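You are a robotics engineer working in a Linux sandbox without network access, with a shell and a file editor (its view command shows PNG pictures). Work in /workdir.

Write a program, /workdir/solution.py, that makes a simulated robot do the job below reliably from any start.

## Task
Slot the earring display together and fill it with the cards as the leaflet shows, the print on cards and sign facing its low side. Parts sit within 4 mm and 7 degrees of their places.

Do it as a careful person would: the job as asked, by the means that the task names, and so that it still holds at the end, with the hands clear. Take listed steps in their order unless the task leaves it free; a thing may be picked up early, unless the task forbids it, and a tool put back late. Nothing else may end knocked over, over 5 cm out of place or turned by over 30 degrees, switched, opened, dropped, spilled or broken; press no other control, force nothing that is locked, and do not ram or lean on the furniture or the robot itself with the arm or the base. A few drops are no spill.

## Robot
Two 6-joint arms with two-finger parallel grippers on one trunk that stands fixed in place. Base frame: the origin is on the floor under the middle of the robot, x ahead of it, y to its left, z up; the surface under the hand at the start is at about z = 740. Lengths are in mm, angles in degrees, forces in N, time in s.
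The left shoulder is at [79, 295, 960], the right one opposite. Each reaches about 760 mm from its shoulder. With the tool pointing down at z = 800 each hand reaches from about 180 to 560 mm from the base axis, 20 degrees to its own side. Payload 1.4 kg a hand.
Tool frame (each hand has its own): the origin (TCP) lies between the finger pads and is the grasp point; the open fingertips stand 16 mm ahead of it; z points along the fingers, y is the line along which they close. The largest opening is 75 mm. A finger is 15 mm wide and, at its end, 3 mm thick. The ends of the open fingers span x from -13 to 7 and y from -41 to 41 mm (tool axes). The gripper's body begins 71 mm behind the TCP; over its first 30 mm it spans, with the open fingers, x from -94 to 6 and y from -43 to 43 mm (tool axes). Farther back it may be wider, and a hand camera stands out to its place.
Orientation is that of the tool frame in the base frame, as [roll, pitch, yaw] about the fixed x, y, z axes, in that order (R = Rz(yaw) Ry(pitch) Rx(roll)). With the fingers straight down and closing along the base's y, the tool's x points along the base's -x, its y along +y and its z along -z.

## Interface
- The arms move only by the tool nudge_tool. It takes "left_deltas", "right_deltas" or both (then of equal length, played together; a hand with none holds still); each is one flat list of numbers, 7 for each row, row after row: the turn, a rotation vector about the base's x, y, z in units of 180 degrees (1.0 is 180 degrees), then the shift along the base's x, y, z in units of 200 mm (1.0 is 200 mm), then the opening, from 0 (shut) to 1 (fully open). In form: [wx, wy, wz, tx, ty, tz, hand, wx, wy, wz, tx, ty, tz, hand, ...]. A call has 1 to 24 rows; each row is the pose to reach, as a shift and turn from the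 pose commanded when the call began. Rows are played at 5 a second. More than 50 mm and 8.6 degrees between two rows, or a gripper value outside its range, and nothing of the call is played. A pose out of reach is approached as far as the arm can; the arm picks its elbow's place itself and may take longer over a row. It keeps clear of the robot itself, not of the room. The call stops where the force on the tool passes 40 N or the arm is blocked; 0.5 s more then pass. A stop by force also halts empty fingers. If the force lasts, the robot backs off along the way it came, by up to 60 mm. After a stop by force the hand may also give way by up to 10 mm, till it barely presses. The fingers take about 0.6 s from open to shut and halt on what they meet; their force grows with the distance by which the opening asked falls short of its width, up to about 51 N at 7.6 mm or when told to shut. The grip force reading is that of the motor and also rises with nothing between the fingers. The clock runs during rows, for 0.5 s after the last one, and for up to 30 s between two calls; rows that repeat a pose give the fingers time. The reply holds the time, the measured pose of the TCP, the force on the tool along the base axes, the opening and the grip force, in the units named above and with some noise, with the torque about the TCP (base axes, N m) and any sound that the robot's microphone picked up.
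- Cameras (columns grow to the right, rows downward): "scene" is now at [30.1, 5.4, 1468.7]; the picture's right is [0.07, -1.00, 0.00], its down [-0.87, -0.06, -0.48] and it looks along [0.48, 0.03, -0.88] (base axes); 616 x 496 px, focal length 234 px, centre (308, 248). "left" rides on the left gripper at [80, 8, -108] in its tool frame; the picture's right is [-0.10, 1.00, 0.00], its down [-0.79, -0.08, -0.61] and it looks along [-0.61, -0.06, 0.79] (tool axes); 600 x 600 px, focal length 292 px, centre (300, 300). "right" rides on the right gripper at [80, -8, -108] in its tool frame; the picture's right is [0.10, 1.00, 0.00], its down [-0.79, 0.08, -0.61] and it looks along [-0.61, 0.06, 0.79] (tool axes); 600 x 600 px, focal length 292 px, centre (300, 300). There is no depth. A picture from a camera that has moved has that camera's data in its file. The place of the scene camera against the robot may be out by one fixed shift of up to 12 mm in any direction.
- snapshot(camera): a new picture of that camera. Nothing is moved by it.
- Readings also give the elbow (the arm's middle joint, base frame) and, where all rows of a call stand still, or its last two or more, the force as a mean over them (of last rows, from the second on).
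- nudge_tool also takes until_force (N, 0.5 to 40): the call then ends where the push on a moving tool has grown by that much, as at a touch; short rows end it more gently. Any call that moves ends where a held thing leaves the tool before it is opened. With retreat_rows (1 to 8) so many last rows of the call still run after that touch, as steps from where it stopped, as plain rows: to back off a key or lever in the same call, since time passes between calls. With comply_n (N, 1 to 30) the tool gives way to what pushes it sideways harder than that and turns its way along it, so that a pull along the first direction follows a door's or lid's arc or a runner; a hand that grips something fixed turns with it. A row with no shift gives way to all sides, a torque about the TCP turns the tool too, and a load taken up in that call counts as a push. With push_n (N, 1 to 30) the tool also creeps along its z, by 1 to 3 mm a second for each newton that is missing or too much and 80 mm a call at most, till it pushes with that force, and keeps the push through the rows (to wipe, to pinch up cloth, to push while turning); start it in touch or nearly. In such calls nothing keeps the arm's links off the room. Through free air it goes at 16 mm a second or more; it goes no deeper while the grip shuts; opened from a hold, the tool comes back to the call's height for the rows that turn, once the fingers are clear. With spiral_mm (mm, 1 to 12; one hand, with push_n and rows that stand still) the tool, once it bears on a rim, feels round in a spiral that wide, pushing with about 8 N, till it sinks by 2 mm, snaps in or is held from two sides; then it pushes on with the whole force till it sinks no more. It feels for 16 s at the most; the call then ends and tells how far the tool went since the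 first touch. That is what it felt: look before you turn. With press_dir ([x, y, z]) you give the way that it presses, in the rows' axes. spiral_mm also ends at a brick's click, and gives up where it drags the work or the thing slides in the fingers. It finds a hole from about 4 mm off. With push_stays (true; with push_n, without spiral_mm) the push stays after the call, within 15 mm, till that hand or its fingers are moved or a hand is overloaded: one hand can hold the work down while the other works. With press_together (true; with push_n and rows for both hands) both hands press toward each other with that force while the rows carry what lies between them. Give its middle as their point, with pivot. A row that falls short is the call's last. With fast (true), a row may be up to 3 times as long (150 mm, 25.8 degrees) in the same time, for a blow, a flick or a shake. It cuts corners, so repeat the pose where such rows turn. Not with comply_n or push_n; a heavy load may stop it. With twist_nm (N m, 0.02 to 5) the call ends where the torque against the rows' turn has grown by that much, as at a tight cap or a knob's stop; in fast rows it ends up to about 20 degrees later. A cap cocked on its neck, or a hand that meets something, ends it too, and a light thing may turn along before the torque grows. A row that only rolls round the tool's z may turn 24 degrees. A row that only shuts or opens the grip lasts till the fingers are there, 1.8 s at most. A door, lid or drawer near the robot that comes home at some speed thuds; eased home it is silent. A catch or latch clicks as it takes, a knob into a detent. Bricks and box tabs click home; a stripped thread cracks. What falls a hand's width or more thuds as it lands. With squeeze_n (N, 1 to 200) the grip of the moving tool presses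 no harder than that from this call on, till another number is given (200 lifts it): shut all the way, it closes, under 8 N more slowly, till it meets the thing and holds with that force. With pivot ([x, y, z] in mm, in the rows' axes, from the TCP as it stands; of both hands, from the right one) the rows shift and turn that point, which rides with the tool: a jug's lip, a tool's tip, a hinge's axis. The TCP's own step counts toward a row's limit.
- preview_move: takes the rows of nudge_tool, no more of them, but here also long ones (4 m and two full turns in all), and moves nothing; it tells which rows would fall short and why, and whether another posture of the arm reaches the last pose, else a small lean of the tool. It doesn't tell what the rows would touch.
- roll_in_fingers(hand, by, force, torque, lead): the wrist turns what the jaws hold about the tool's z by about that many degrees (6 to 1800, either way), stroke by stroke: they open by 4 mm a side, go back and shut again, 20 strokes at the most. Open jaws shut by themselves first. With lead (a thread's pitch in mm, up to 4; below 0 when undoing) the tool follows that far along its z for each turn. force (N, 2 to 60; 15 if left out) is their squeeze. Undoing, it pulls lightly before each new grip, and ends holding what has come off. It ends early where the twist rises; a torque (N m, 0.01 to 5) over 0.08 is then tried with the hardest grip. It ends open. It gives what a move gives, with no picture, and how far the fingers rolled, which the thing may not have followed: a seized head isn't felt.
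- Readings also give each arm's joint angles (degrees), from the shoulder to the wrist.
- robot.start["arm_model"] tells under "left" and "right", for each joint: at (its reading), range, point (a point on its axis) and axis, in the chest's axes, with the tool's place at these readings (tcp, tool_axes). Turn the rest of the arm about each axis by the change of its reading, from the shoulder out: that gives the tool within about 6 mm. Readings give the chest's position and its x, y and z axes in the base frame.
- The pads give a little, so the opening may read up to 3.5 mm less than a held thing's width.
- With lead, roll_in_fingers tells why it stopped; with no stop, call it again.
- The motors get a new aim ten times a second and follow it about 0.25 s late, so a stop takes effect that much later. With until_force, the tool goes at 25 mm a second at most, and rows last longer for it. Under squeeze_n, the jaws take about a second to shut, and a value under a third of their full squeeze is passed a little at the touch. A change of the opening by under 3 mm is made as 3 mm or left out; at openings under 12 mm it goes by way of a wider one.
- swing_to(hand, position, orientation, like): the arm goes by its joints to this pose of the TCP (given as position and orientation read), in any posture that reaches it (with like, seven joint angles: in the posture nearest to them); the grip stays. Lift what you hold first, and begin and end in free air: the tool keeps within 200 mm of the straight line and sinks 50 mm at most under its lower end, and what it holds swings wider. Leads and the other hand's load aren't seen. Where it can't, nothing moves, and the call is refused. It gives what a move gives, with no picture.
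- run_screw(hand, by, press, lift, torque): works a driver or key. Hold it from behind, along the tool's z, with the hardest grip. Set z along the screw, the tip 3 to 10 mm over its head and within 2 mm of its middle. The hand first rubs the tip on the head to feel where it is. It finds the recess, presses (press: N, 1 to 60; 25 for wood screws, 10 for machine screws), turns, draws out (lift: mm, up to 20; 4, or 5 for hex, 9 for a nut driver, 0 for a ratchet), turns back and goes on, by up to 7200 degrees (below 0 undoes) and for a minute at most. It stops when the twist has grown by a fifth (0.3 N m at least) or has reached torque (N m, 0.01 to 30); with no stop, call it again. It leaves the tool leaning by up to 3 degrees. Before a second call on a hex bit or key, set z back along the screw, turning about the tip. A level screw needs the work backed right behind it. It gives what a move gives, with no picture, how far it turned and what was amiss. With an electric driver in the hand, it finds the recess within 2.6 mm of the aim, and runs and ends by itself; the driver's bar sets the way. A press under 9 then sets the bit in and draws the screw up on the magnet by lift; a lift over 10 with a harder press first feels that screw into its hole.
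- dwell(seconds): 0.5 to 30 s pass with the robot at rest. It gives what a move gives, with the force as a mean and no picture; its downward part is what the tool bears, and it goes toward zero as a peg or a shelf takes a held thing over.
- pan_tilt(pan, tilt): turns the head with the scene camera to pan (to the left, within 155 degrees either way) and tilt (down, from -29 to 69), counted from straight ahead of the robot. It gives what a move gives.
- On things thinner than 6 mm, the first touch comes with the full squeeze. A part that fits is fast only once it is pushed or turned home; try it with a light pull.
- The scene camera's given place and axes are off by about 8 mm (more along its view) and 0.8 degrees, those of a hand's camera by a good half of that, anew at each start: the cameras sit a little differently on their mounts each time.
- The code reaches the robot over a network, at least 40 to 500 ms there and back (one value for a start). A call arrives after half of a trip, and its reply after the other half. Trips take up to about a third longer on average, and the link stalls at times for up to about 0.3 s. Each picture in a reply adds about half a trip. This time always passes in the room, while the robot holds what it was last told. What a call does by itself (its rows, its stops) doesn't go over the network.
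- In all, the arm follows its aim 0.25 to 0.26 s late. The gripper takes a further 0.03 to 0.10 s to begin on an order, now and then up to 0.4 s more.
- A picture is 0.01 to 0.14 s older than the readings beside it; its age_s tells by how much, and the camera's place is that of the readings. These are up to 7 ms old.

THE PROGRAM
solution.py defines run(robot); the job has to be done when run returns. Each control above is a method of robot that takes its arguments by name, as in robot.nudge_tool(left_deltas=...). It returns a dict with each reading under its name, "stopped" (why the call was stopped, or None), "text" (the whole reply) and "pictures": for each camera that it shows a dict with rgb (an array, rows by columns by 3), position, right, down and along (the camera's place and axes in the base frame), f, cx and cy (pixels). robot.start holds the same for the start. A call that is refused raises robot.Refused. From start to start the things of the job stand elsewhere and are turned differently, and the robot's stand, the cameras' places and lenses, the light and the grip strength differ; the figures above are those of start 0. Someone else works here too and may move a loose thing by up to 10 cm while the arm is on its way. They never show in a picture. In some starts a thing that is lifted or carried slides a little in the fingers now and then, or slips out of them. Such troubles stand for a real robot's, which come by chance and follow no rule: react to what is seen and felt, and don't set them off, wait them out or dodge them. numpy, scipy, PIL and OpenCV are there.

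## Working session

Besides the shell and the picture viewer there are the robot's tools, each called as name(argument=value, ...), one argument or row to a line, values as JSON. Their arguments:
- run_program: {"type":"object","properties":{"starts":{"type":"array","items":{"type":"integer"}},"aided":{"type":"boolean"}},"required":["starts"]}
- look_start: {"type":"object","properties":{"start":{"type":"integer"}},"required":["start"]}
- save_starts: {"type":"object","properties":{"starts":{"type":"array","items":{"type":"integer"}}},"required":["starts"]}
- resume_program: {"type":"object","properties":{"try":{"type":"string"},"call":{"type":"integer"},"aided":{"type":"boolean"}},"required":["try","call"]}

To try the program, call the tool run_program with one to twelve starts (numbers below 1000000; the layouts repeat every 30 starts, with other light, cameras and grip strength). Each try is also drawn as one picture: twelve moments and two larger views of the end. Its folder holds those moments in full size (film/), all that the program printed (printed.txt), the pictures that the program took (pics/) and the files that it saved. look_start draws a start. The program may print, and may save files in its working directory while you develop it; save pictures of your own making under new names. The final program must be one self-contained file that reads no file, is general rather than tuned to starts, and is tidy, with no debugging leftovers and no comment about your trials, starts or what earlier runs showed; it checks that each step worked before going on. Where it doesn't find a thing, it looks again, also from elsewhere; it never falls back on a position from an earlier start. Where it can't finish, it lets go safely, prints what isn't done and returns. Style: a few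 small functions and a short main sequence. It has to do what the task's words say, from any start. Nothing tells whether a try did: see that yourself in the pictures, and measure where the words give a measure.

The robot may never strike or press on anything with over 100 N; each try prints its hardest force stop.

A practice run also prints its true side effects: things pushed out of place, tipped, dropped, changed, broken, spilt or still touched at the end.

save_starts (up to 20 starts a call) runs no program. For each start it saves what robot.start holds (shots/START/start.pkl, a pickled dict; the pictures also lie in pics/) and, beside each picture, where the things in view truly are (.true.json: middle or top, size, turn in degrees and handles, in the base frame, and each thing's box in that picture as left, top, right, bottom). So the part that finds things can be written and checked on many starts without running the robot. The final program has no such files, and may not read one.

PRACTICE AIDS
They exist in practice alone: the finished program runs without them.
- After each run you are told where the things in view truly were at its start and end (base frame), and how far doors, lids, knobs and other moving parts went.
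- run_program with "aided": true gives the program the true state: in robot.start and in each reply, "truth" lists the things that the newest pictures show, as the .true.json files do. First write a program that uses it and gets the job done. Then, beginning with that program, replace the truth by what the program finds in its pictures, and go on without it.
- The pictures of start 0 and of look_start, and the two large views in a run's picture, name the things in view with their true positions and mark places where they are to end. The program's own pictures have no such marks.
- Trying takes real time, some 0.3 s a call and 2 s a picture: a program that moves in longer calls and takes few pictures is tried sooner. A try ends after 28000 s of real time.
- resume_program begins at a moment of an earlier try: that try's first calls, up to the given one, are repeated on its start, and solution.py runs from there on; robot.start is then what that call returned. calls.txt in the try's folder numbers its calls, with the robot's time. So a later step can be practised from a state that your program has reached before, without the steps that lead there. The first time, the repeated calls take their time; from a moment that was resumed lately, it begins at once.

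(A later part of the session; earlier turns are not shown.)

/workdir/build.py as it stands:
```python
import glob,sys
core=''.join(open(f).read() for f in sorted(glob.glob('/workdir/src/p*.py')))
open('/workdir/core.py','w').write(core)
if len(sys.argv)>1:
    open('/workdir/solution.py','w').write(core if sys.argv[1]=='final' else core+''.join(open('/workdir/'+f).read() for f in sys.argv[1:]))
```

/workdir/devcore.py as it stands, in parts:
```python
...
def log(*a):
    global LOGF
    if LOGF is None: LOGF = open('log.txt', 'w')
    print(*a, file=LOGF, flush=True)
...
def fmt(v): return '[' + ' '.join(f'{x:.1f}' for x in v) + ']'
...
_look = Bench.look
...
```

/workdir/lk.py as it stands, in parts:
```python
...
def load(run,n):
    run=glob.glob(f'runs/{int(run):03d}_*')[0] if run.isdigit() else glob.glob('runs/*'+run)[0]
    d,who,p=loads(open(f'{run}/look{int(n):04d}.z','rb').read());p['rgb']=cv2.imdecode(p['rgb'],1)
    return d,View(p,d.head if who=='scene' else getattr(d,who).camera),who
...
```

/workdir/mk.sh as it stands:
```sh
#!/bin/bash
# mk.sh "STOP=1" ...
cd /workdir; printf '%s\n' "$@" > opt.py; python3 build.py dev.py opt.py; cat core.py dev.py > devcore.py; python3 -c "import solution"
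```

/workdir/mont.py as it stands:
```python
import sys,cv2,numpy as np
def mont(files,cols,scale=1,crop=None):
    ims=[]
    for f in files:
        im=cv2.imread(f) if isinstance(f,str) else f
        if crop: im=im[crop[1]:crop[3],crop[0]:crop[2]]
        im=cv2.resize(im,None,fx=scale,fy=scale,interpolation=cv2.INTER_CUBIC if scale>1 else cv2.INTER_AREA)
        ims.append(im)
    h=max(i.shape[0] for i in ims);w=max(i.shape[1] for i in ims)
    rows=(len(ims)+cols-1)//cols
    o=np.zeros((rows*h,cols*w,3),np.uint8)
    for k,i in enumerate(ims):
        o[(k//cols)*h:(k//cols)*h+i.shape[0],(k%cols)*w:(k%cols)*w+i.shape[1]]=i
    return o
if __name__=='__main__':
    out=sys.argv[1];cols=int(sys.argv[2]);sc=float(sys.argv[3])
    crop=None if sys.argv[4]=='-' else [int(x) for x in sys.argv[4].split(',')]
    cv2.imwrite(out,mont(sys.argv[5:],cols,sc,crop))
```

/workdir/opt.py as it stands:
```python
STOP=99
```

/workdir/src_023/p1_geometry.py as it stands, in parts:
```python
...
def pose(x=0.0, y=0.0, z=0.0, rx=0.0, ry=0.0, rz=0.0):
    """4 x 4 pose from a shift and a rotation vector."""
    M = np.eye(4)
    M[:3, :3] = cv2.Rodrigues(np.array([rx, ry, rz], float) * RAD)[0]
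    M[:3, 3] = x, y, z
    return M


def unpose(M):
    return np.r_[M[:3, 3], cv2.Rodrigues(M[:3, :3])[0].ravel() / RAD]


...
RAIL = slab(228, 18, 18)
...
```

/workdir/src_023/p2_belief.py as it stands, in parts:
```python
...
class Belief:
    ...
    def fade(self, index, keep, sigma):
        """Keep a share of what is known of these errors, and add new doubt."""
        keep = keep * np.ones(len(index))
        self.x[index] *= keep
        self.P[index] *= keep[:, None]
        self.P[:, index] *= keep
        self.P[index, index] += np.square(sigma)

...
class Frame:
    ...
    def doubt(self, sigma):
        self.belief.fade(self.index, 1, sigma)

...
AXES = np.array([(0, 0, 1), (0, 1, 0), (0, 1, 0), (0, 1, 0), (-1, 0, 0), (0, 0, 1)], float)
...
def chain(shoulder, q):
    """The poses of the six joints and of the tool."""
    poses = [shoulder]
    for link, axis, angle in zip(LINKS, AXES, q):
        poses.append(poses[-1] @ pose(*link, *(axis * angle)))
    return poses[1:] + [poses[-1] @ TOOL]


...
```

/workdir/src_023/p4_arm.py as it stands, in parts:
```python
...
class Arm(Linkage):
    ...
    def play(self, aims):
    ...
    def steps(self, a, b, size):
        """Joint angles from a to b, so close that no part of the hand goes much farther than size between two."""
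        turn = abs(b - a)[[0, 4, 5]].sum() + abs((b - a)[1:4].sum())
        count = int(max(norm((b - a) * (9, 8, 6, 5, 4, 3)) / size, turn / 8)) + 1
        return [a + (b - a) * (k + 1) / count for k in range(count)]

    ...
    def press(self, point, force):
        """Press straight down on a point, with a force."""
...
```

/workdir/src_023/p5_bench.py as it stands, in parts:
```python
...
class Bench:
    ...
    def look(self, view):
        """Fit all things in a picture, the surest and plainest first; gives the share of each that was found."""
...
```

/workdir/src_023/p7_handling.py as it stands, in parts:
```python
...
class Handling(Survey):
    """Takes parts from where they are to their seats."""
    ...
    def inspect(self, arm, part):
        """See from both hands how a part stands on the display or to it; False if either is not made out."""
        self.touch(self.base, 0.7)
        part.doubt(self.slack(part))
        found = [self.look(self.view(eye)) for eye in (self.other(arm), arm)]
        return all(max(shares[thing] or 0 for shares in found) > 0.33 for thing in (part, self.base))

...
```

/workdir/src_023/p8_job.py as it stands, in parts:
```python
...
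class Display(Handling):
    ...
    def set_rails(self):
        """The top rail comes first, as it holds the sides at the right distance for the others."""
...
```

```bash
cd /workdir && cat > rk.py <<'E'
# rk.py RUN a b : rack history from looks
from lk import *
import re
run=glob.glob('runs/*'+sys.argv[1])[0]
ns=sorted(int(re.findall(r'look(\d+)',f)[0]) for f in glob.glob(run+'/look*.z'))
for i,n in enumerate(ns):
    if int(sys.argv[2])<=n<=int(sys.argv[3]) and (i+1==len(ns) or ns[i+1]!=n+1):
        d,v,who=load(sys.argv[1],n);devcore._look(d,v)
        B=inv(d.base.pose);o=f'{n} '
        for s in d.sides: u=unpose(B@s.pose@pose(rz=-90));o+=f'S x{u[0]:.1f} y{u[1]:.1f} z{u[2]:.1f} lean{u[4]:.1f} p{u[3]:.1f} | '
        for r in d.rails+[d.sign]:
            u=unpose(B@r.pose)
            if abs(u[0])<15 and abs(u[1])<70 and u[2]>20: o+=f'R{"*" if r.parent in d.arms else ""}{fmt(u)} '
        print(o)
E
python3 rk.py 023_start19 163 260; python3 rk.py 023_start25 140 205
```

```text
164 S x-100.3 y0.0 z7.3 lean0.4 p0.0 | S x100.0 y-0.3 z7.7 lean-0.4 p-0.0 | R*[-12.6 29.7 141.5 0.4 0.1 0.3] 
168 S x-100.1 y-0.1 z7.0 lean0.2 p-0.0 | S x100.1 y-0.2 z7.7 lean-0.2 p-0.0 | R*[0.6 35.3 110.0 0.3 -0.3 -0.3] 
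177 S x-100.2 y0.0 z7.0 lean1.6 p-0.0 | S x100.1 y-0.2 z7.4 lean0.2 p0.0 | R*[1.2 35.7 92.3 -0.1 -0.1 -0.1] 
182 S x-100.2 y0.0 z7.1 lean1.6 p0.0 | S x100.1 y-0.2 z7.4 lean0.2 p0.0 | R[1.4 35.6 92.1 -0.3 -0.0 -0.1] 
186 S x-100.2 y0.0 z7.1 lean1.6 p0.0 | S x100.1 y-0.2 z7.4 lean0.2 p0.0 | R[1.3 35.6 92.1 -0.3 -0.0 -0.1] 
188 S x-100.2 y0.0 z7.1 lean1.6 p0.0 | S x100.1 y-0.2 z7.4 lean0.2 p0.0 | R[1.3 35.6 92.1 -0.3 -0.0 -0.1] 
198 S x-100.1 y0.1 z7.0 lean1.6 p0.0 | S x100.1 y-0.3 z7.5 lean0.4 p0.2 | R[1.3 35.8 92.0 -0.3 0.0 -0.1] R*[-0.7 -15.5 97.9 0.1 -0.2 -0.1] 
202 S x-100.2 y0.1 z7.0 lean1.6 p0.1 | S x100.1 y-0.3 z7.5 lean0.5 p0.3 | R[1.4 35.8 92.0 -0.4 0.1 -0.0] R*[-0.2 -8.9 79.1 0.0 0.1 -0.0] 
210 S x-100.2 y0.1 z7.0 lean0.4 p0.2 | S x100.2 y-0.2 z7.5 lean-0.1 p0.3 | R[-0.4 35.9 94.2 -0.2 -1.2 -0.1] R*[-0.4 -7.3 68.8 0.2 -0.1 -0.2] 
214 S x-100.2 y0.2 z7.0 lean1.5 p0.2 | S x100.2 y-0.2 z7.6 lean0.5 p0.4 | R[1.4 35.9 92.2 -0.3 0.1 -0.1] R*[0.4 -8.2 62.7 0.2 -0.2 -0.2] 
219 S x-100.1 y0.1 z7.1 lean1.5 p0.1 | S x100.1 y-0.1 z7.4 lean0.5 p0.4 | R[1.5 36.0 92.0 -0.5 0.0 -0.2] R[0.6 -8.1 62.0 0.3 -0.0 -0.1] 
223 S x-100.1 y0.1 z7.1 lean1.5 p0.1 | S x100.1 y-0.1 z7.4 lean0.5 p0.4 | R[1.5 35.9 92.1 -0.5 0.0 -0.2] R[0.6 -8.1 62.1 0.3 -0.0 -0.1] 
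226 S x-100.1 y0.1 z7.0 lean1.5 p0.1 | S x100.1 y-0.1 z7.4 lean0.5 p0.4 | R[1.5 36.0 92.0 -0.5 0.0 -0.2] R[0.6 -8.1 62.0 0.3 -0.0 -0.1] 
228 S x-100.1 y0.1 z7.0 lean1.5 p0.1 | S x100.1 y-0.1 z7.4 lean0.5 p0.4 | R[1.5 36.0 92.0 -0.5 0.0 -0.2] R[0.6 -8.1 62.0 0.3 -0.0 -0.1] 
239 S x-100.1 y0.1 z7.1 lean1.6 p0.2 | S x100.1 y-0.0 z7.6 lean0.3 p0.1 | R[1.6 35.6 92.5 -0.2 -0.1 -0.2] R[0.6 -8.2 62.3 0.2 -0.1 -0.1] R*[0.1 -55.6 93.2 -0.1 0.2 -0.3] 
243 S x-100.2 y0.0 z7.1 lean1.7 p0.1 | S x100.1 y-0.1 z7.4 lean0.3 p0.1 | R[1.7 35.6 92.5 -0.3 -0.1 -0.2] R[0.7 -8.2 62.4 0.1 -0.1 -0.1] R*[0.3 -52.3 49.4 0.0 -0.2 0.1] 
255 S x-100.3 y0.0 z7.2 lean1.0 p0.1 | S x100.1 y-0.1 z7.1 lean-0.5 p0.1 | R[0.7 35.6 93.6 -0.9 -0.6 -0.2] R[-0.2 -8.2 63.5 0.2 -0.7 -0.0] R*[-0.1 -52.1 32.7 0.0 -0.3 0.0] 
260 S x-100.3 y-0.0 z7.0 lean0.9 p0.0 | S x100.0 y-0.2 z7.2 lean-0.7 p0.0 | R[0.2 35.7 93.5 -1.1 -0.5 -0.1] R[-0.1 -8.2 63.6 0.2 -0.7 -0.1] R[-0.0 -52.0 32.2 0.4 0.0 0.0] 
145 S x-99.7 y-0.3 z7.4 lean-0.0 p-0.1 | S x100.3 y-0.4 z7.5 lean0.0 p0.4 | R*[8.6 20.9 146.2 0.2 0.1 0.2] 
149 S x-99.8 y-0.1 z7.4 lean-0.0 p-0.0 | S x100.3 y-0.3 z7.6 lean-0.0 p0.5 | R*[1.4 34.6 109.9 0.3 -0.0 -0.4] 
158 S x-99.9 y-0.1 z7.4 lean1.9 p0.1 | S x100.4 y-0.3 z7.7 lean0.3 p0.6 | R*[3.7 35.3 94.0 -0.0 -0.8 -0.2] 
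162 S x-100.0 y0.0 z7.3 lean2.7 p0.2 | S x100.4 y-0.3 z7.6 lean1.1 p0.6 | R*[5.0 35.4 92.4 0.0 0.0 -0.2] 
167 S x-100.0 y0.1 z7.4 lean2.4 p0.1 | S x100.4 y-0.2 z7.6 lean1.1 p0.6 | R[3.5 35.9 92.8 0.7 -0.3 -0.2] 
173 S x-100.1 y0.0 z7.4 lean2.4 p0.1 | S x100.4 y-0.2 z7.5 lean1.2 p0.6 | R[3.5 35.9 92.7 0.7 -0.2 -0.2] 
175 S x-100.1 y-0.0 z7.3 lean2.4 p0.1 | S x100.3 y-0.2 z7.5 lean1.3 p0.5 | R[3.6 35.8 92.7 0.7 -0.2 -0.2] 
184 S x-100.2 y-0.1 z7.4 lean2.1 p0.1 | S x99.9 y-0.1 z7.4 lean1.8 p0.2 | R[3.3 35.9 92.2 0.0 -0.1 -0.2] R*[-2.2 -11.8 122.9 -0.1 0.4 0.3] 
188 S x-100.2 y-0.2 z7.5 lean2.0 p0.2 | S x99.8 y-0.0 z7.4 lean1.8 p0.2 | R[3.2 35.8 92.9 -0.0 -0.4 -0.2] R*[4.0 -6.9 78.9 0.2 0.0 -0.2] 
196 S x-100.3 y-0.4 z7.6 lean1.2 p0.4 | S x100.0 y0.0 z7.4 lean-0.6 p0.2 | R[1.5 36.0 94.0 -1.0 -1.0 -0.3] R*[0.3 -8.3 62.7 0.1 0.0 -0.1] 
201 S x-100.3 y-0.0 z7.4 lean1.2 p0.3 | S x100.0 y0.1 z7.3 lean-0.6 p0.2 | R[1.5 36.0 94.2 -1.2 -1.1 -0.2] R[0.3 -8.1 62.5 0.4 -0.0 -0.1] 
205 S x-100.3 y0.1 z7.3 lean1.0 p0.3 | S x100.1 y0.1 z7.5 lean-0.6 p0.2 | R[1.6 35.9 94.1 -1.3 -1.2 -0.2] R[0.4 -8.2 62.6 0.4 0.1 -0.0] 
```

```bash
cd /workdir && awk '/STEP 3/,/STEP 4/' runs/023_start28/log.txt | grep -E "STATE|RESEAT|pressed|plan|close_on|insert|hover" | cut -c1-150 | head -40
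```

```text
 171 t402 plan rail left [0.0 0.0 20.0] tilt-15 flip1 lean0
 175 t416 close_on rail False w31.6
 175 t416 plan rail left [0.0 0.0 20.0] tilt-15 flip1 lean0
 182 t430 hover left n2 [0.2 0.5 0.3 -0.0 -0.0 -0.2]
 184 t433 close_on rail True w17.4 off[-0.2 -0.0 -1.0 -0.0 0.1 -0.0]
 196 t476 hover left n1 [1.4 -1.1 0.8 -0.0 -0.4 0.1]
 199 t480 hover left n1 [0.0 0.0 -0.8 -0.0 -0.1 0.1]
   insert rail off[0.4 0.0 8.1 -0.1 -0.2 -0.0] F[-1.2 1.2 3.4]
   pressed h4.4 off[1.3 -0.4 4.2 -0.2 0.1 -0.1]
   pressed h4.5 off[1.2 -0.4 4.0 -0.3 0.3 -0.1]
   pressed h4.3 off[1.2 -0.4 4.1 -0.4 0.1 -0.0]
   insert rail off[1.2 -0.4 4.1 -0.4 0.1 -0.0] F[-1.4 1.1 1.1]
 217 t503 hover left n2 [-0.3 -0.2 -0.6 -0.0 0.1 -0.1]
 221 t509 hover left n2 [0.2 0.4 1.5 0.1 -0.2 -0.2]
   insert rail off[-1.6 0.0 8.1 0.3 0.0 0.0] F[-0.7 0.6 2.3]
   pressed h4.0 off[-14.5 -0.4 4.0 0.2 0.0 0.0]
   pressed h4.2 off[-14.2 -0.2 4.0 0.3 0.1 -0.1]
   pressed h4.4 off[-14.0 -0.3 4.1 0.2 0.2 -0.0]
   insert rail off[-14.0 -0.3 4.1 0.2 0.2 -0.0] F[-0.8 1.9 -0.2]
 238 t530 hover left n1 [0.7 0.2 2.2 -0.0 -0.1 0.2]
 242 t539 hover left n1 [0.2 0.5 2.6 0.2 -0.0 -0.2]
   insert rail off[1.8 -0.6 3.8 0.0 -0.0 -0.0] F[0.8 -0.9 4.3]
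   pressed h3.9 off[1.9 -0.3 3.8 0.2 0.1 0.1]
   pressed h4.3 off[1.9 -0.4 4.0 0.1 0.2 0.1]
   pressed h4.4 off[1.8 -0.5 4.0 0.2 0.2 0.2]
   insert rail off[1.8 -0.5 4.0 0.2 0.2 0.2] F[2.4 -1.6 4.3]
 259 t560 hover left n1 [-0.4 0.9 3.0 0.3 -0.1 0.1]
 263 t566 hover left n2 [0.1 -0.2 -0.0 -0.0 -0.0 0.0]
   insert rail off[1.9 -0.4 6.3 0.2 -0.1 0.2] F[-0.5 0.7 4.0]
   pressed h4.2 off[2.8 -0.6 3.9 -0.0 0.2 0.2]
   pressed h4.3 off[2.5 -0.5 4.0 -0.1 0.2 0.2]
   pressed h4.3 off[2.4 -0.5 4.0 -0.2 0.2 0.2]
   insert rail off[2.4 -0.5 4.0 -0.2 0.2 0.2] F[-0.7 0.7 3.5]
 281 t589 hover left n2 [-0.1 -0.4 0.5 0.0 -0.1 0.1]
 288 t602 hover left n5 [-0.2 0.5 -0.9 -0.2 0.1 0.3]
   insert rail off[0.9 -1.0 0.7 -0.0 0.1 -0.1] F[0.3 -0.5 2.2]
   pressed h0.5 off[-0.1 -0.5 0.1 0.0 0.2 0.0]
  STATE side h0.6 x0.9 r2.5; side h0.0 x0.1 r0.5; rail h-0.0 x-0.4 r-0.1;
 299 t613 plan rail left [0.0 0.0 20.0] tilt0 flip0 lean0
 306 t630 hover left n1 [0.3 0.5 1.0 0.2 -0.2 0.1]
```

```bash
cd /workdir && grep -h TEXT runs/023_*/log.txt | sed 's/[0-9.]\+/N/g' | sort | uniq -c | sort -rn | head; python3 rk.py 023_start28 196 298 | cut -c1-150; python3 rk.py 023_start3 150 330 | cut -c1-210 | head -32
```

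```text
      5    TEXT N ["right hand out of reach, approached as far as the arm can: row N (row N: the arm would meet the robot's body; short by N mm and N degrees)"]
      4    TEXT N []
198 S x-100.3 y0.3 z7.3 lean0.5 p0.2 | S x100.0 y0.0 z7.5 lean-0.3 p-0.3 | R*[0.9 34.0 110.3 -0.1 -0.8 0.1] 
205 S x-100.4 y0.5 z7.3 lean0.6 p0.2 | S x100.0 y0.1 z7.5 lean-0.2 p-0.3 | R*[1.6 36.0 96.6 -0.2 0.1 -0.0] 
209 S x-100.5 y0.7 z7.2 lean0.7 p0.3 | S x100.0 y0.1 z7.5 lean-0.1 p-0.3 | R*[1.6 36.0 96.3 -0.3 0.3 0.0] 
213 S x-100.5 y0.8 z7.2 lean0.6 p0.3 | S x100.1 y0.2 z7.4 lean-0.3 p-0.1 | R*[1.3 36.0 96.4 -0.4 0.1 -0.0] 
219 S x-100.5 y0.9 z7.1 lean0.4 p0.4 | S x100.1 y0.2 z7.3 lean-0.8 p-0.1 | R*[-0.2 35.0 107.9 -0.1 0.3 -0.4] 
227 S x-100.5 y1.0 z7.2 lean0.0 p0.4 | S x100.1 y0.2 z7.4 lean-0.9 p-0.1 | 
231 S x-100.5 y0.6 z7.2 lean0.1 p0.6 | S x100.1 y-0.0 z7.2 lean-0.9 p-0.0 | R*[-14.8 35.7 96.4 0.3 0.2 -0.0] 
235 S x-100.5 y0.8 z7.1 lean0.4 p0.5 | S x100.2 y0.0 z7.2 lean-0.6 p-0.0 | R*[-14.1 35.8 96.4 0.2 0.3 -0.0] 
241 S x-100.4 y0.7 z7.4 lean0.9 p0.3 | S x100.1 y0.1 z7.2 lean-0.6 p0.0 | R*[3.7 36.1 109.9 0.0 -0.1 -0.0] 
248 S x-100.4 y0.8 z7.5 lean1.0 p0.2 | S x100.1 y0.1 z7.3 lean-0.4 p0.1 | R*[2.4 35.9 96.3 0.2 0.2 -0.1] 
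252 S x-100.4 y0.9 z7.6 lean1.0 p0.1 | S x100.1 y0.2 z7.4 lean-0.3 p0.2 | R*[2.4 35.9 96.5 0.2 0.2 -0.1] 
256 S x-100.3 y0.9 z7.6 lean1.2 p0.0 | S x100.1 y0.2 z7.4 lean-0.3 p0.1 | R*[2.4 36.0 96.5 0.2 0.3 -0.1] 
261 S x-100.3 y0.9 z7.7 lean1.4 p0.0 | S x100.0 y0.1 z7.2 lean-0.9 p0.0 | R*[2.8 35.3 111.7 0.2 -0.3 -0.4] 
269 S x-100.3 y1.0 z7.7 lean1.1 p0.0 | S x100.0 y0.2 z7.4 lean-0.5 p0.1 | R*[3.2 36.0 96.4 -0.0 0.3 -0.1] 
273 S x-100.3 y1.0 z7.7 lean1.3 p-0.0 | S x100.0 y0.2 z7.4 lean-0.3 p0.1 | R*[3.2 36.1 96.5 -0.1 0.2 -0.1] 
277 S x-100.3 y1.0 z7.7 lean1.9 p-0.0 | S x99.9 y0.3 z7.2 lean0.0 p0.1 | R*[3.8 36.0 96.4 -0.2 0.3 -0.1] 
283 S x-100.2 y1.0 z7.6 lean2.0 p0.0 | S x100.0 y0.1 z7.4 lean-0.9 p0.3 | R*[3.4 35.3 109.5 -0.0 -0.1 -0.4] 
294 S x-100.2 y1.0 z7.6 lean2.5 p0.0 | S x100.0 y0.2 z7.4 lean0.5 p0.2 | R*[2.1 35.9 92.6 0.0 0.2 -0.2] 
153 S x-100.1 y-0.1 z7.7 lean-0.1 p0.1 | S x100.1 y-1.5 z8.0 lean-0.0 p-0.5 | 
158 S x-100.1 y0.1 z8.0 lean-0.1 p0.2 | S x100.0 y-0.7 z7.6 lean0.0 p-0.3 | 
162 S x-100.1 y0.1 z8.0 lean-0.1 p0.2 | S x100.0 y-0.7 z7.6 lean0.0 p-0.3 | 
164 S x-100.1 y0.1 z8.0 lean-0.1 p0.2 | S x100.0 y-0.7 z7.6 lean0.0 p-0.3 | 
177 S x-99.8 y0.1 z7.6 lean-0.1 p0.1 | S x100.1 y-0.6 z7.7 lean0.0 p-0.3 | R*[-8.2 25.5 134.8 -0.3 0.3 -0.3] 
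181 S x-99.9 y-0.0 z7.3 lean-0.2 p0.0 | S x100.2 y-0.5 z7.5 lean-0.0 p-0.4 | R*[1.5 34.5 111.6 0.0 -0.3 -0.2] 
189 S x-99.9 y0.1 z7.5 lean1.2 p0.1 | S x100.2 y-0.3 z7.5 lean0.3 p-0.3 | R*[0.7 35.8 94.7 -0.0 0.9 0.1] 
193 S x-99.9 y0.2 z7.5 lean1.5 p0.1 | S x100.3 y-0.1 z7.3 lean0.4 p-0.2 | R*[1.1 35.9 94.5 0.0 1.2 0.2] 
197 S x-99.9 y0.2 z7.5 lean1.7 p0.1 | S x100.2 y-0.1 z7.2 lean0.7 p-0.1 | R*[1.7 35.9 93.2 0.1 0.4 0.2] 
202 S x-99.8 y0.5 z7.7 lean1.7 p0.1 | S x100.1 y-0.1 z7.2 lean0.6 p-0.3 | R[1.8 36.3 92.7 1.2 0.4 0.2] 
206 S x-99.8 y0.5 z7.7 lean1.7 p0.1 | S x100.1 y-0.1 z7.2 lean0.6 p-0.3 | R[1.8 36.3 92.7 1.2 0.4 0.2] 
208 S x-99.8 y0.5 z7.7 lean1.7 p0.1 | S x100.1 y-0.1 z7.2 lean0.6 p-0.2 | R[1.8 36.3 92.7 1.2 0.4 0.2] 
221 S x-100.1 y0.5 z7.8 lean1.8 p0.0 | S x100.1 y-0.1 z7.4 lean0.5 p-0.3 | R[1.6 36.2 92.7 0.8 0.4 0.1] R*[-0.2 -9.5 124.3 -0.7 0.6 0.5] 
225 S x-100.2 y0.5 z7.8 lean1.8 p0.1 | S x100.1 y-0.1 z7.3 lean0.6 p-0.2 | R[1.6 36.1 92.5 0.7 0.4 0.2] R*[1.8 -8.1 79.5 -0.2 -0.1 -0.4] 
233 S x-100.3 y0.5 z7.7 lean1.6 p0.2 | S x100.1 y-0.2 z7.4 lean1.0 p-0.2 | R[1.2 36.1 92.8 0.6 0.0 0.2] R*[0.2 -10.6 69.0 -0.2 0.3 -0.4] 
237 S x-100.3 y0.4 z7.8 lean1.7 p0.2 | S x100.1 y-0.3 z7.4 lean1.0 p-0.3 | R[1.4 36.1 92.5 0.7 0.1 0.2] R*[0.3 -10.7 68.9 -0.2 0.4 -0.3] 
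241 S x-100.4 y0.4 z7.8 lean1.9 p0.2 | S x100.1 y-0.3 z7.4 lean1.0 p-0.3 | R[1.6 36.1 92.4 0.7 0.1 0.2] R*[0.7 -10.7 68.9 -0.3 0.4 -0.4] 
247 S x-100.4 y0.4 z7.8 lean2.0 p0.2 | S x100.0 y-0.3 z7.3 lean2.1 p-0.2 | R[1.8 36.0 92.2 0.2 0.2 0.2] R*[2.2 -10.9 78.7 -0.1 0.1 -0.4] 
255 S x-100.8 y0.4 z7.8 lean1.6 p0.2 | S x100.0 y-0.6 z7.6 lean1.5 p-0.2 | R[1.6 35.9 92.4 -0.1 0.2 0.1] R*[0.1 -8.4 62.3 0.3 0.6 -0.1] 
260 S x-100.4 y0.4 z7.6 lean1.7 p0.1 | S x99.8 y-0.4 z7.3 lean1.6 p-0.2 | R[1.7 36.1 92.2 -0.5 0.3 0.1] R[-1.2 -7.6 62.9 0.9 0.6 0.1] 
264 S x-100.4 y0.3 z7.4 lean1.7 p0.1 | S x99.8 y-0.3 z7.2 lean1.6 p-0.2 | R[2.0 36.1 92.0 -0.4 0.1 0.1] R[-1.2 -7.7 62.8 0.9 0.5 0.1] 
266 S x-100.5 y0.2 z7.2 lean1.6 p0.0 | S x99.8 y-0.3 z7.2 lean1.5 p-0.2 | R[2.0 36.2 92.0 -0.2 0.1 0.0] R[-1.2 -7.7 62.8 0.9 0.5 0.1] 
275 S x-100.5 y0.1 z7.4 lean1.8 p0.0 | S x99.5 y0.1 z7.2 lean1.8 p-0.1 | R[2.1 36.2 92.2 -0.0 0.1 0.1] R[0.3 -7.9 62.3 0.7 0.4 0.2] R*[-0.9 -53.5 92.7 -0.2 -0.0 0.1] 
279 S x-100.5 y0.1 z7.5 lean1.8 p-0.1 | S x99.4 y0.1 z7.1 lean1.8 p-0.1 | R[2.0 36.3 92.1 0.2 0.2 0.1] R[0.8 -7.9 62.4 0.6 0.3 0.2] R*[1.2 -53.9 49.8 -0.0 0.2 -0.3] 
289 S x-100.5 y0.1 z7.6 lean1.7 p-0.1 | S x99.4 y0.3 z7.0 lean1.8 p-0.1 | R[2.2 36.4 92.1 0.2 0.1 0.1] R[0.7 -7.8 62.4 0.6 0.4 0.3] R*[0.7 -53.6 40.8 -0.1 0.4 -0.1] 
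293 S x-100.5 y0.1 z7.7 lean1.8 p-0.1 | S x99.4 y0.4 z6.9 lean1.9 p-0.0 | R[2.2 36.4 92.0 0.3 0.2 0.2] R[0.7 -7.8 62.4 0.7 0.4 0.3] R*[0.6 -53.6 40.8 -0.1 0.4 -0.1] 
297 S x-100.4 y0.1 z7.7 lean1.7 p-0.0 | S x99.4 y0.4 z7.0 lean1.9 p0.0 | R[2.2 36.3 92.0 0.3 0.2 0.2] R[0.6 -7.8 62.5 0.7 0.5 0.3] R*[0.5 -53.7 40.9 -0.3 0.4 -0.1] 
302 S x-100.5 y0.1 z7.8 lean1.7 p0.0 | S x99.4 y0.4 z6.9 lean1.8 p-0.0 | R[1.9 36.3 92.0 0.3 0.2 0.2] R[0.8 -7.9 62.4 0.7 0.4 0.3] R*[1.7 -52.3 50.9 0.1 -0.0 0.0] 
315 S x-100.4 y-0.0 z7.5 lean1.8 p0.1 | S x99.7 y0.2 z6.9 lean1.6 p0.0 | R[2.3 36.2 92.0 0.4 0.1 0.2] R[1.5 -8.0 62.6 0.7 0.2 0.3] R*[-4.1 -51.9 47.0 -0.2 0.2 0.1] 
324 S x-100.4 y-0.1 z7.4 lean2.5 p0.1 | S x99.8 y0.1 z6.8 lean1.5 p0.0 | R[3.0 36.3 92.1 1.6 0.0 0.2] R[1.6 -8.1 62.6 0.7 0.2 0.3] R*[0.3 -52.2 32.2 -0.1 0.1 -0.1] 
329 S x-100.4 y-0.1 z7.3 lean2.3 p0.1 | S x99.9 y-0.1 z6.9 lean1.5 p0.0 | R[3.0 36.2 92.4 1.8 0.1 0.2] R[1.6 -8.1 62.6 0.5 0.2 0.2] R[0.7 -51.9 32.3 0.4 0.0 -0.1] 
```

```bash
cd /workdir
cat > exp1.py <<'E'
STOP=3
def rack(d, tag):
    B=inv(d.base.pose);o=f'RACK {tag} '
    for s in d.sides: u=unpose(B@s.pose@pose(rz=-90));o+=f'lean{u[4]:.1f} z{u[2]:.1f} | '
    for r in d.rails:
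        u=unpose(B@r.pose)
        if abs(u[0])<15 and abs(u[1])<70 and u[2]>20: o+=f'R{"*" if r.parent in d.arms else ""}{fmt(u)} '
    log(o, 'base', fmt(unpose(d.base.pose)[[0,1,5]]))
    return sum(unpose(B@s.pose@pose(rz=-90))[4] for s in d.sides)/2
def pressv(self, point, F):
    poses = chain(self.root.pose, self.true_q)
    torque = np.array([np.cross(point - M[:3, 3], F) @ M[:3, :3] @ axis for M, axis in zip(poses, AXES)])
    lead = torque / 1000 / self.STIFFNESS
    aim = self.q + self.bias + lead + np.clip(lead, -self.FRICTION, self.FRICTION)
    self.play(self.steps(self.aim, aim, 12) + [aim])
    self.belief.fade(self.slack, 1, self.SLACK / 2)
_ins = Handling.insert
def ins(d, arm, part, seat):
    _ins(d, arm, part, seat)
    if part.shape is RAIL:
        m = rack(d, 'home')
        if part is d.rails[0]:
            for f in (1.5, 3, 4.5, 6, 7.5, 9):
                if abs(m) < 0.3: break
                pressv(arm, part.pose[:3,3], -np.sign(m)*f*d.base.pose[:3,0] + (0,0,-12))
                for s in d.sides: s.doubt((0,0,0,1,0,0))
                d.inspect(arm, part); rack(d, f'loaded {f} F{fmt(arm.force)}')
                arm.press(part.pose[:3,3], 1)
                d.inspect(arm, part); m = rack(d, f'unloaded {f}')
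Handling.insert = ins
def nomend(d): rack(d, 'released')
def EXTRA(d):
    Handling.mend = nomend
    d.set_rails()
E
./mk.sh "$(cat exp1.py)"
```

```text
(no output)
```

run_program(
  starts=[19,25,3],
)

```text
start 19: the program ran to its end; ended at 1065 s after 582 calls; force stops 0; side effects: none; picture: runs/024_start19/film.png
truly, at the start (base frame, mm): display base middle [527.0, -130.0, 751.0], turned -147.0 degrees; stepped side middle [474.0, -379.0, 834.0], turned -91.0 degrees; stepped side middle [473.0, -431.0, 834.0], turned -91.0 degrees; slotted rail middle [315.0, 166.0, 749.0], turned 97.0 degrees; slotted rail middle [341.0, -155.0, 749.0], turned -85.0 degrees; slotted rail middle [400.0, 219.0, 749.0], turned 90.0 degrees; green earring card middle [543.0, 173.0, 775.0], turned -106.0 degrees; green earring card middle [505.0, 253.0, 775.0], turned -106.0 degrees; green earring card middle [581.0, 94.0, 775.0], turned -106.0 degrees; yellow earring card middle [469.0, 126.0, 775.0], turned -106.0 degrees; yellow earring card middle [616.0, 221.0, 775.0], turned -106.0 degrees; yellow earring card middle [561.0, 237.0, 775.0], turned -106.0 degrees; red earring card middle [599.0, 158.0, 775.0], turned -106.0 degrees; red earring card middle [525.0, 110.0, 775.0], turned -106.0 degrees; red earring card middle [487.0, 189.0, 775.0], turned -106.0 degrees; blue sign middle [475.0, -327.0, 768.0], turned 179.0 degrees
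truly, at the end (base frame, mm): display base middle [387.0, -99.0, 751.0], turned -102.0 degrees; stepped side middle [428.0, 84.0, 762.0], turned 78.0 degrees; stepped side middle [364.0, -198.0, 837.0], turned -102.0 degrees; slotted rail middle [379.0, -98.0, 796.0], turned 77.0 degrees; slotted rail middle [335.0, -88.0, 782.0], turned -102.0 degrees; slotted rail middle [420.0, -111.0, 809.0], turned 77.0 degrees; green earring card middle [542.0, 174.0, 775.0], turned -106.0 degrees; green earring card middle [504.0, 253.0, 775.0], turned -106.0 degrees; green earring card middle [580.0, 94.0, 775.0], turned -106.0 degrees; yellow earring card middle [468.0, 126.0, 775.0], turned -106.0 degrees; yellow earring card middle [616.0, 221.0, 775.0], turned -106.0 degrees; yellow earring card middle [560.0, 237.0, 775.0], turned -106.0 degrees; red earring card middle [598.0, 158.0, 775.0], turned -106.0 degrees; red earring card middle [524.0, 110.0, 775.0], turned -106.0 degrees; red earring card middle [486.0, 189.0, 775.0], turned -106.0 degrees; blue sign middle [475.0, -327.0, 768.0], turned 179.0 degrees
done 3 t 1063 real 1419

start 25: the program ran to its end; ended at 834 s after 445 calls; force stops 0; side effects: none; picture: runs/024_start25/film.png
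truly, at the start (base frame, mm): display base middle [477.0, -23.0, 751.0], turned -39.0 degrees; stepped side middle [452.0, -281.0, 834.0], turned -96.0 degrees; stepped side middle [447.0, -332.0, 834.0], turned -96.0 degrees; slotted rail middle [258.0, 240.0, 749.0], turned -90.0 degrees; slotted rail middle [243.0, -28.0, 749.0], turned 100.0 degrees; slotted rail middle [308.0, 101.0, 749.0], turned -90.0 degrees; green earring card middle [507.0, 279.0, 775.0], turned -87.0 degrees; green earring card middle [446.0, 342.0, 775.0], turned -87.0 degrees; green earring card middle [568.0, 215.0, 775.0], turned -87.0 degrees; yellow earring card middle [452.0, 210.0, 775.0], turned -87.0 degrees; yellow earring card middle [562.0, 347.0, 775.0], turned -87.0 degrees; yellow earring card middle [504.0, 344.0, 775.0], turned -87.0 degrees; red earring card middle [565.0, 281.0, 775.0], turned -87.0 degrees; red earring card middle [510.0, 213.0, 775.0], turned -87.0 degrees; red earring card middle [449.0, 276.0, 775.0], turned -87.0 degrees; blue sign middle [457.0, -229.0, 768.0], turned 174.0 degrees
truly, at the end (base frame, mm): display base middle [420.0, -14.0, 751.0], turned -89.0 degrees; stepped side middle [419.0, 86.0, 836.0], turned -89.0 degrees; stepped side middle [421.0, -112.0, 836.0], turned -89.0 degrees; slotted rail middle [368.0, -15.0, 781.0], turned 91.0 degrees; slotted rail middle [412.0, -13.0, 811.0], turned 91.0 degrees; slotted rail middle [456.0, -13.0, 843.0], turned -89.0 degrees; green earring card middle [507.0, 279.0, 775.0], turned -87.0 degrees; green earring card middle [568.0, 215.0, 775.0], turned -87.0 degrees; yellow earring card middle [562.0, 347.0, 775.0], turned -87.0 degrees; yellow earring card middle [504.0,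 344.0, 775.0], turned -87.0 degrees; red earring card middle [565.0, 281.0, 775.0], turned -87.0 degrees; blue sign middle [457.0, -229.0, 768.0], turned 174.0 degrees; panel holder middle [452.0, -281.0, 749.0], turned -96.0 degrees; card holder middle [511.0, 279.0, 748.0], turned -87.0 degrees; leaflet middle [761.0, -70.0, 873.0], turned -91.0 degrees; yellow bangle middle [444.0, -514.0, 744.0], turned 113.0 degrees
done 3 t 833 real 947

start 3: the program ran to its end; ended at 885 s after 433 calls; force stops 0; side effects: none; picture: runs/024_start3/film.png
truly, at the start (base frame, mm): display base middle [488.0, 23.0, 751.0], turned 149.0 degrees; stepped side middle [354.0, -226.0, 834.0], turned -99.0 degrees; stepped side middle [346.0, -277.0, 834.0], turned -99.0 degrees; slotted rail middle [249.0, 292.0, 749.0], turned -84.0 degrees; slotted rail middle [250.0, 38.0, 749.0], turned -79.0 degrees; slotted rail middle [317.0, 236.0, 749.0], turned -89.0 degrees; green earring card middle [444.0, 298.0, 775.0], turned -78.0 degrees; green earring card middle [374.0, 351.0, 775.0], turned -78.0 degrees; green earring card middle [515.0, 246.0, 775.0], turned -78.0 degrees; yellow earring card middle [401.0, 222.0, 775.0], turned -78.0 degrees; yellow earring card middle [488.0, 375.0, 775.0], turned -78.0 degrees; yellow earring card middle [431.0, 363.0, 775.0], turned -78.0 degrees; red earring card middle [501.0, 310.0, 775.0], turned -78.0 degrees; red earring card middle [458.0, 234.0, 775.0], turned -78.0 degrees; red earring card middle [388.0, 287.0, 775.0], turned -78.0 degrees; blue sign middle [362.0, -175.0, 768.0], turned 171.0 degrees
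truly, at the end (base frame, mm): display base middle [391.0, 6.0, 751.0], turned 84.0 degrees; stepped side middle [402.0, 107.0, 836.0], turned -96.0 degrees; stepped side middle [380.0, -90.0, 836.0], turned -96.0 degrees; slotted rail middle [339.0, 13.0, 781.0], turned 83.0 degrees; slotted rail middle [427.0, 4.0, 843.0], turned -96.0 degrees; slotted rail middle [383.0, 8.0, 812.0], turned 84.0 degrees; green earring card middle [444.0, 298.0, 775.0], turned -78.0 degrees; green earring card middle [374.0, 351.0, 775.0], turned -78.0 degrees; yellow earring card middle [401.0, 222.0, 775.0], turned -78.0 degrees; yellow earring card middle [488.0, 375.0, 775.0], turned -78.0 degrees; yellow earring card middle [431.0, 363.0, 775.0], turned -78.0 degrees; red earring card middle [501.0, 310.0, 775.0], turned -78.0 degrees; red earring card middle [458.0, 234.0, 775.0], turned -78.0 degrees; red earring card middle [388.0, 287.0, 775.0], turned -78.0 degrees; blue sign middle [362.0, -175.0, 768.0], turned 171.0 degrees; panel holder middle [354.0, -226.0, 749.0], turned -99.0 degrees
done 3 t 883 real 969
```

```bash
cd /workdir && for s in 19 25 3; do echo == $s; awk '/STEP 2/,0' runs/024_start$s/log.txt | grep -E "RACK|TROUBLE|plan rail|pressed|insert rail" | cut -c1-190 | head -42; done
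```

```text
== 19
   pressed h1.5 off[-1.4 -0.2 1.0 0.0 0.4 -0.1]
   pressed h2.2 off[-2.0 -0.1 1.1 -0.3 0.9 0.1]
   pressed h1.7 off[-1.5 -0.1 0.9 -0.4 0.7 0.0]
   pressed h0.5 off[-1.3 -0.1 0.2 -0.7 0.2 -0.0]
RACK released lean-0.2 z8.4 | lean-0.4 z7.5 |  base [396.0 -98.8 -95.6]
 153 t329 plan rail left [30.0 0.0 20.0] tilt-28 flip1 lean0
 157 t340 plan rail right [-30.0 0.0 20.0] tilt15 flip0 lean0
   insert rail off[0.1 -1.0 5.4 -0.1 -0.2 0.1] F[0.2 -0.1 4.0]
   pressed h6.3 off[-0.4 -2.1 6.0 -0.2 -0.1 0.1]
   pressed h6.1 off[-0.4 -2.1 5.7 -0.1 -0.2 0.2]
   pressed h6.3 off[-0.3 -2.1 5.7 -0.0 -0.3 0.1]
   insert rail off[-0.3 -2.1 5.7 -0.0 -0.3 0.1] F[0.6 0.6 2.8]
   insert rail off[-4.9 1.7 7.4 0.1 1.5 -0.1] F[-1.6 -1.3 3.2]
   pressed h12.4 off[-4.1 -1.0 8.3 0.1 2.3 0.4]
   insert rail off[-4.1 -1.0 8.3 0.1 2.3 0.4] F[-0.4 -1.2 2.7]
   insert rail off[-3.2 1.1 6.1 0.3 1.0 0.2] F[-1.0 -1.2 2.5]
   pressed h7.3 off[-3.0 -0.6 5.3 0.3 1.1 -0.0]
   pressed h3.1 off[-1.3 0.6 1.1 1.0 -1.1 -0.5]
   pressed h3.5 off[-1.6 0.3 1.6 1.2 -1.1 -0.3]
   insert rail off[-1.6 0.3 1.6 1.2 -1.1 -0.3] F[0.7 0.0 2.5]
   insert rail off[0.1 3.8 6.7 1.0 0.7 -0.0] F[-0.6 0.7 3.1]
   pressed h7.1 off[-1.0 2.5 6.8 1.3 0.2 -0.2]
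   pressed h7.6 off[-1.3 2.4 7.2 1.4 0.2 -0.1]
   pressed h7.9 off[-1.4 2.2 7.4 1.6 0.3 0.0]
   insert rail off[-1.4 2.2 7.4 1.6 0.3 0.0] F[-0.5 -0.7 2.3]
   insert rail off[-5.7 1.8 10.7 0.5 1.7 -0.2] F[-0.2 -0.6 4.5]
   insert rail off[-2.9 4.2 11.4 0.7 1.5 0.1] F[0.1 0.2 6.6]
   insert rail off[-1.5 0.9 8.0 0.5 1.0 0.1] F[0.0 -0.2 4.1]
   pressed h9.6 off[-4.7 -0.6 7.0 0.6 1.5 0.3]
   insert rail off[-4.7 -0.6 7.0 0.6 1.5 0.3] F[0.4 1.6 3.3]
   insert rail off[-3.0 0.6 8.9 0.2 1.6 0.2] F[0.0 -0.1 1.0]
   insert rail off[-4.0 3.9 10.9 0.9 1.6 0.0] F[-0.2 0.1 1.1]
   insert rail off[6.9 1.5 2.2 0.7 -1.4 -0.5] F[0.7 0.3 4.4]
   pressed h4.7 off[6.0 0.0 -4.7 1.3 -5.4 -0.0]
   pressed h7.2 off[11.4 -1.2 -24.9 1.9 -18.4 1.0]
   pressed h8.4 off[13.5 -1.2 -29.8 2.4 -21.9 1.2]
   insert rail off[13.5 -1.2 -29.8 2.4 -21.9 1.2] F[-1.0 0.5 1.1]
   insert rail off[0.5 -0.5 5.5 0.4 -0.9 -0.2] F[0.9 0.5 3.0]
   pressed h7.6 off[2.4 -6.0 -3.1 -0.0 -6.1 -0.1]
   pressed h9.5 off[10.8 -13.6 -28.8 -0.0 -21.9 1.6]
   insert rail off[10.8 -13.6 -28.8 -0.0 -21.9 1.6] F[-0.6 2.0 1.7]
   insert rail off[0.0 2.4 4.7 0.7 -0.3 -0.5] F[0.2 0.3 4.3]
== 25
   pressed h0.8 off[-0.6 0.0 0.5 0.1 0.2 -0.1]
   pressed h-0.0 off[-1.0 -0.1 -0.1 0.0 0.0 0.2]
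RACK released lean-0.1 z7.7 | lean-0.4 z7.3 |  base [414.4 -13.0 -93.2]
 163 t358 plan rail left [30.0 0.0 20.0] tilt-15 flip1 lean0
   insert rail off[0.4 0.4 4.8 0.1 -0.3 -0.2] F[-2.4 0.2 2.9]
   pressed h3.7 off[-0.5 -0.1 2.8 0.0 0.5 -0.2]
   pressed h3.8 off[-0.3 -0.1 2.3 0.3 0.9 -0.2]
   pressed h2.8 off[0.2 -0.1 1.6 0.3 0.7 -0.2]
   insert rail off[0.2 -0.1 1.6 0.3 0.7 -0.2] F[-2.1 0.8 0.2]
   insert rail off[0.4 1.4 5.3 0.4 -0.0 -0.3] F[-2.1 1.6 2.1]
   pressed h6.6 off[0.2 1.0 5.8 0.6 0.4 -0.6]
   pressed h6.9 off[0.1 0.8 3.4 0.8 2.0 -0.8]
   pressed h7.3 off[0.1 1.0 3.7 1.4 2.1 -0.9]
   insert rail off[0.1 1.0 3.7 1.4 2.1 -0.9] F[-0.8 0.9 0.8]
   insert rail off[4.3 3.1 9.6 0.2 -1.8 -0.5] F[-1.7 1.0 2.0]
   insert rail off[4.9 1.1 11.5 0.4 -2.0 -0.4] F[-0.5 0.7 -0.2]
   insert rail off[6.8 0.2 7.6 -0.2 -1.4 -0.3] F[-1.5 1.0 2.3]
   pressed h4.3 off[4.8 0.1 4.1 -0.1 -0.1 -0.0]
   pressed h3.8 off[3.6 1.1 2.2 0.0 0.9 0.6]
   pressed h4.0 off[3.7 0.9 2.5 -0.1 0.8 0.4]
   insert rail off[3.7 0.9 2.5 -0.1 0.8 0.4] F[-2.5 0.8 1.6]
   insert rail off[-2.6 0.3 4.2 0.1 0.2 0.2] F[-0.3 -1.4 2.7]
   pressed h3.8 off[-4.0 0.5 3.1 0.4 0.4 0.0]
   pressed h3.8 off[-4.1 0.6 3.2 0.6 0.4 0.1]
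   pressed h3.8 off[-4.0 0.5 3.3 0.6 0.3 0.1]
   insert rail off[-4.0 0.5 3.3 0.6 0.3 0.1] F[1.2 -1.5 3.7]
   insert rail off[0.9 0.6 2.1 0.0 0.1 0.1] F[-1.0 -0.6 2.3]
   pressed h0.0 off[-0.2 0.1 -0.4 0.3 0.2 0.0]
RACK home lean1.1 z7.3 | lean0.2 z8.3 | R*[0.8 35.8 92.6 0.3 -0.1 0.1]  base [418.3 -11.8 -89.8]
RACK loaded 1.5 F[1.6 -2.9 13.5] lean1.1 z7.2 | lean0.2 z8.2 | R*[0.9 36.0 92.2 0.6 -0.0 0.2]  base [418.8 -11.7 -89.8]
RACK unloaded 1.5 lean1.0 z7.3 | lean0.2 z8.3 | R*[0.3 35.9 92.8 0.6 -0.1 0.1]  base [418.5 -11.5 -89.8]
RACK loaded 3 F[2.4 -2.9 14.4] lean1.1 z7.2 | lean0.2 z8.2 | R*[0.9 36.0 92.2 0.6 -0.0 0.2]  base [418.8 -11.8 -89.8]
RACK unloaded 3 lean1.1 z7.3 | lean0.2 z8.3 | R*[0.5 35.9 92.7 0.8 -0.0 0.1]  base [418.6 -11.6 -89.8]
RACK loaded 4.5 F[1.5 -5.2 13.1] lean1.1 z7.2 | lean0.2 z8.2 | R*[0.8 36.0 92.3 0.8 0.0 0.1]  base [418.8 -11.6 -89.7]
RACK unloaded 4.5 lean1.1 z7.3 | lean0.2 z8.3 | R*[0.4 35.8 92.8 0.8 -0.1 0.1]  base [418.5 -11.6 -89.8]
RACK loaded 6 F[1.7 -7.6 13.8] lean0.7 z6.8 | lean0.0 z8.1 | R*[-0.1 36.1 92.2 0.9 -0.2 0.2]  base [418.9 -11.3 -89.7]
RACK unloaded 6 lean0.8 z7.2 | lean-0.1 z8.2 | R*[-0.1 35.8 92.7 1.1 -0.0 0.1]  base [418.5 -11.5 -89.8]
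RACK loaded 7.5 F[1.4 -7.9 14.3] lean-0.0 z6.7 | lean-0.6 z8.1 | R*[-1.3 36.2 92.4 1.7 -0.2 0.2]  base [418.9 -11.1 -89.7]
RACK unloaded 7.5 lean0.0 z7.1 | lean-0.7 z8.2 | R*[-1.3 36.0 92.8 1.9 -0.1 0.2]  base [418.6 -11.5 -89.8]
RACK loaded 9 F[0.0 5.0 10.5] lean1.7 z7.3 | lean1.4 z7.9 | R*[2.6 35.9 93.4 2.0 -0.2 0.1]  base [417.9 -12.8 -89.9]
RACK unloaded 9 lean1.7 z7.3 | lean1.7 z8.0 | R*[2.8 35.9 92.8 2.0 -0.0 0.1]  base [418.5 -11.8 -89.8]
RACK released lean1.6 z7.3 | lean1.6 z7.9 | R[2.9 36.3 92.7 2.2 -0.0 0.2]  base [418.4 -11.6 -89.8]
== 3
   pressed h-0.2 off[-1.0 -0.0 -0.2 -0.1 0.0 -0.2]
   pressed h0.9 off[-0.9 -0.4 0.3 0.0 0.4 -0.1]
RACK released lean0.8 z7.4 | lean-0.1 z7.5 |  base [392.8 -2.6 -93.8]
 154 t380 plan rail right [0.0 0.0 20.0] tilt15 flip0 lean0
   insert rail off[0.1 -0.0 5.5 -0.0 -0.3 -0.2] F[1.2 0.3 5.3]
   pressed h6.7 off[1.2 -1.1 5.8 0.2 -0.5 -0.5]
   pressed h6.8 off[1.1 -1.1 3.5 0.4 -1.9 -0.5]
   pressed h6.9 off[1.0 -1.1 3.5 0.6 -1.9 -0.5]
   insert rail off[1.0 -1.1 3.5 0.6 -1.9 -0.5] F[0.3 0.5 4.1]
   insert rail off[-5.9 2.9 8.1 0.2 1.3 -0.1] F[-0.7 -1.0 2.9]
   pressed h12.5 off[-3.2 -0.5 9.1 0.1 1.9 0.2]
   insert rail off[-3.2 -0.5 9.1 0.1 1.9 0.2] F[-0.5 -1.3 1.8]
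   insert rail off[2.5 2.0 3.7 0.3 -0.3 0.2] F[1.1 0.4 1.9]
   pressed h3.6 off[3.3 0.1 2.2 0.2 0.8 -0.1]
   pressed h4.4 off[4.5 0.5 1.1 0.2 1.9 0.1]
   pressed h4.6 off[4.4 0.5 1.2 0.3 2.0 0.2]
   insert rail off[4.4 0.5 1.2 0.3 2.0 0.2] F[-2.7 -2.4 1.4]
   insert rail off[-1.1 1.3 0.6 0.3 -0.1 -0.4] F[0.0 -1.5 1.9]
   pressed h0.7 off[0.7 -0.2 0.5 0.5 0.1 -0.3]
RACK home lean0.7 z8.7 | lean0.7 z10.4 | R*[2.0 34.6 95.4 0.4 -1.0 -1.8]  base [399.4 -1.7 -91.7]
RACK loaded 1.5 F[1.9 -0.4 11.1] lean0.7 z7.9 | lean-0.7 z9.5 | R*[1.3 35.3 93.4 0.6 -0.2 -1.0]  base [399.4 -1.5 -91.7]
RACK unloaded 1.5 lean0.7 z7.8 | lean-0.1 z8.9 | R*[1.8 35.4 93.2 1.1 -0.1 -0.8]  base [399.4 -1.6 -91.7]
RACK released lean0.6 z7.7 | lean0.0 z8.7 | R[1.3 37.0 93.3 3.9 0.1 -0.8]  base [399.4 -1.9 -91.7]
 261 t570 plan rail left [0.0 0.0 20.0] tilt0 flip0 lean0
   insert rail off[0.0 0.5 1.7 0.0 -0.2 0.0] F[-0.7 0.7 1.5]
   pressed h1.4 off[0.9 -0.1 1.3 -0.2 0.0 -0.2]
RACK home lean-0.4 z7.7 | lean-0.6 z8.0 | R[0.8 35.7 93.8 -0.2 0.2 -0.5] R*[0.5 -7.9 64.2 -0.2 -0.0 -0.4]  base [399.2 -1.6 -91.8]
RACK released lean-0.7 z7.5 | lean-1.4 z7.8 | R[-0.2 35.9 93.5 -0.3 0.2 -0.4] R[1.4 -7.4 63.8 0.4 -0.3 -0.2]  base [398.9 -1.9 -91.9]
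 296 t652 plan rail left [0.0 0.0 20.0] tilt0 flip0 lean0
   insert rail off[2.5 -0.5 8.6 -0.1 -0.6 -0.1] F[1.4 0.1 3.0]
   insert rail off[1.7 -0.1 4.2 -0.2 -0.4 -0.0] F[-0.2 0.8 2.5]
   pressed h6.3 off[1.4 0.4 3.9 -0.0 -1.4 0.2]
   pressed h3.8 off[1.5 0.2 2.4 0.1 -0.8 0.1]
   pressed h4.4 off[1.5 0.1 2.9 0.1 -0.9 0.1]
   insert rail off[1.5 0.1 2.9 0.1 -0.9 0.1] F[0.2 0.1 2.6]
   insert rail off[-1.8 0.3 8.2 -0.2 0.2 -0.0] F[0.0 0.2 2.2]
   pressed h6.4 off[-0.9 -0.3 5.4 -0.5 -0.5 0.0]
   pressed h5.8 off[-1.1 -0.2 5.1 -0.4 -0.4 0.1]
   pressed h5.7 off[-1.2 -0.3 4.9 -0.4 -0.4 0.1]
   insert rail off[-1.2 -0.3 4.9 -0.4 -0.4 0.1] F[-0.6 0.3 1.6]
   insert rail off[0.7 -0.5 8.1 0.2 -0.0 -0.1] F[-0.4 -0.4 4.1]
   pressed h6.5 off[-0.7 -0.3 5.6 0.6 -0.5 -0.1]
```

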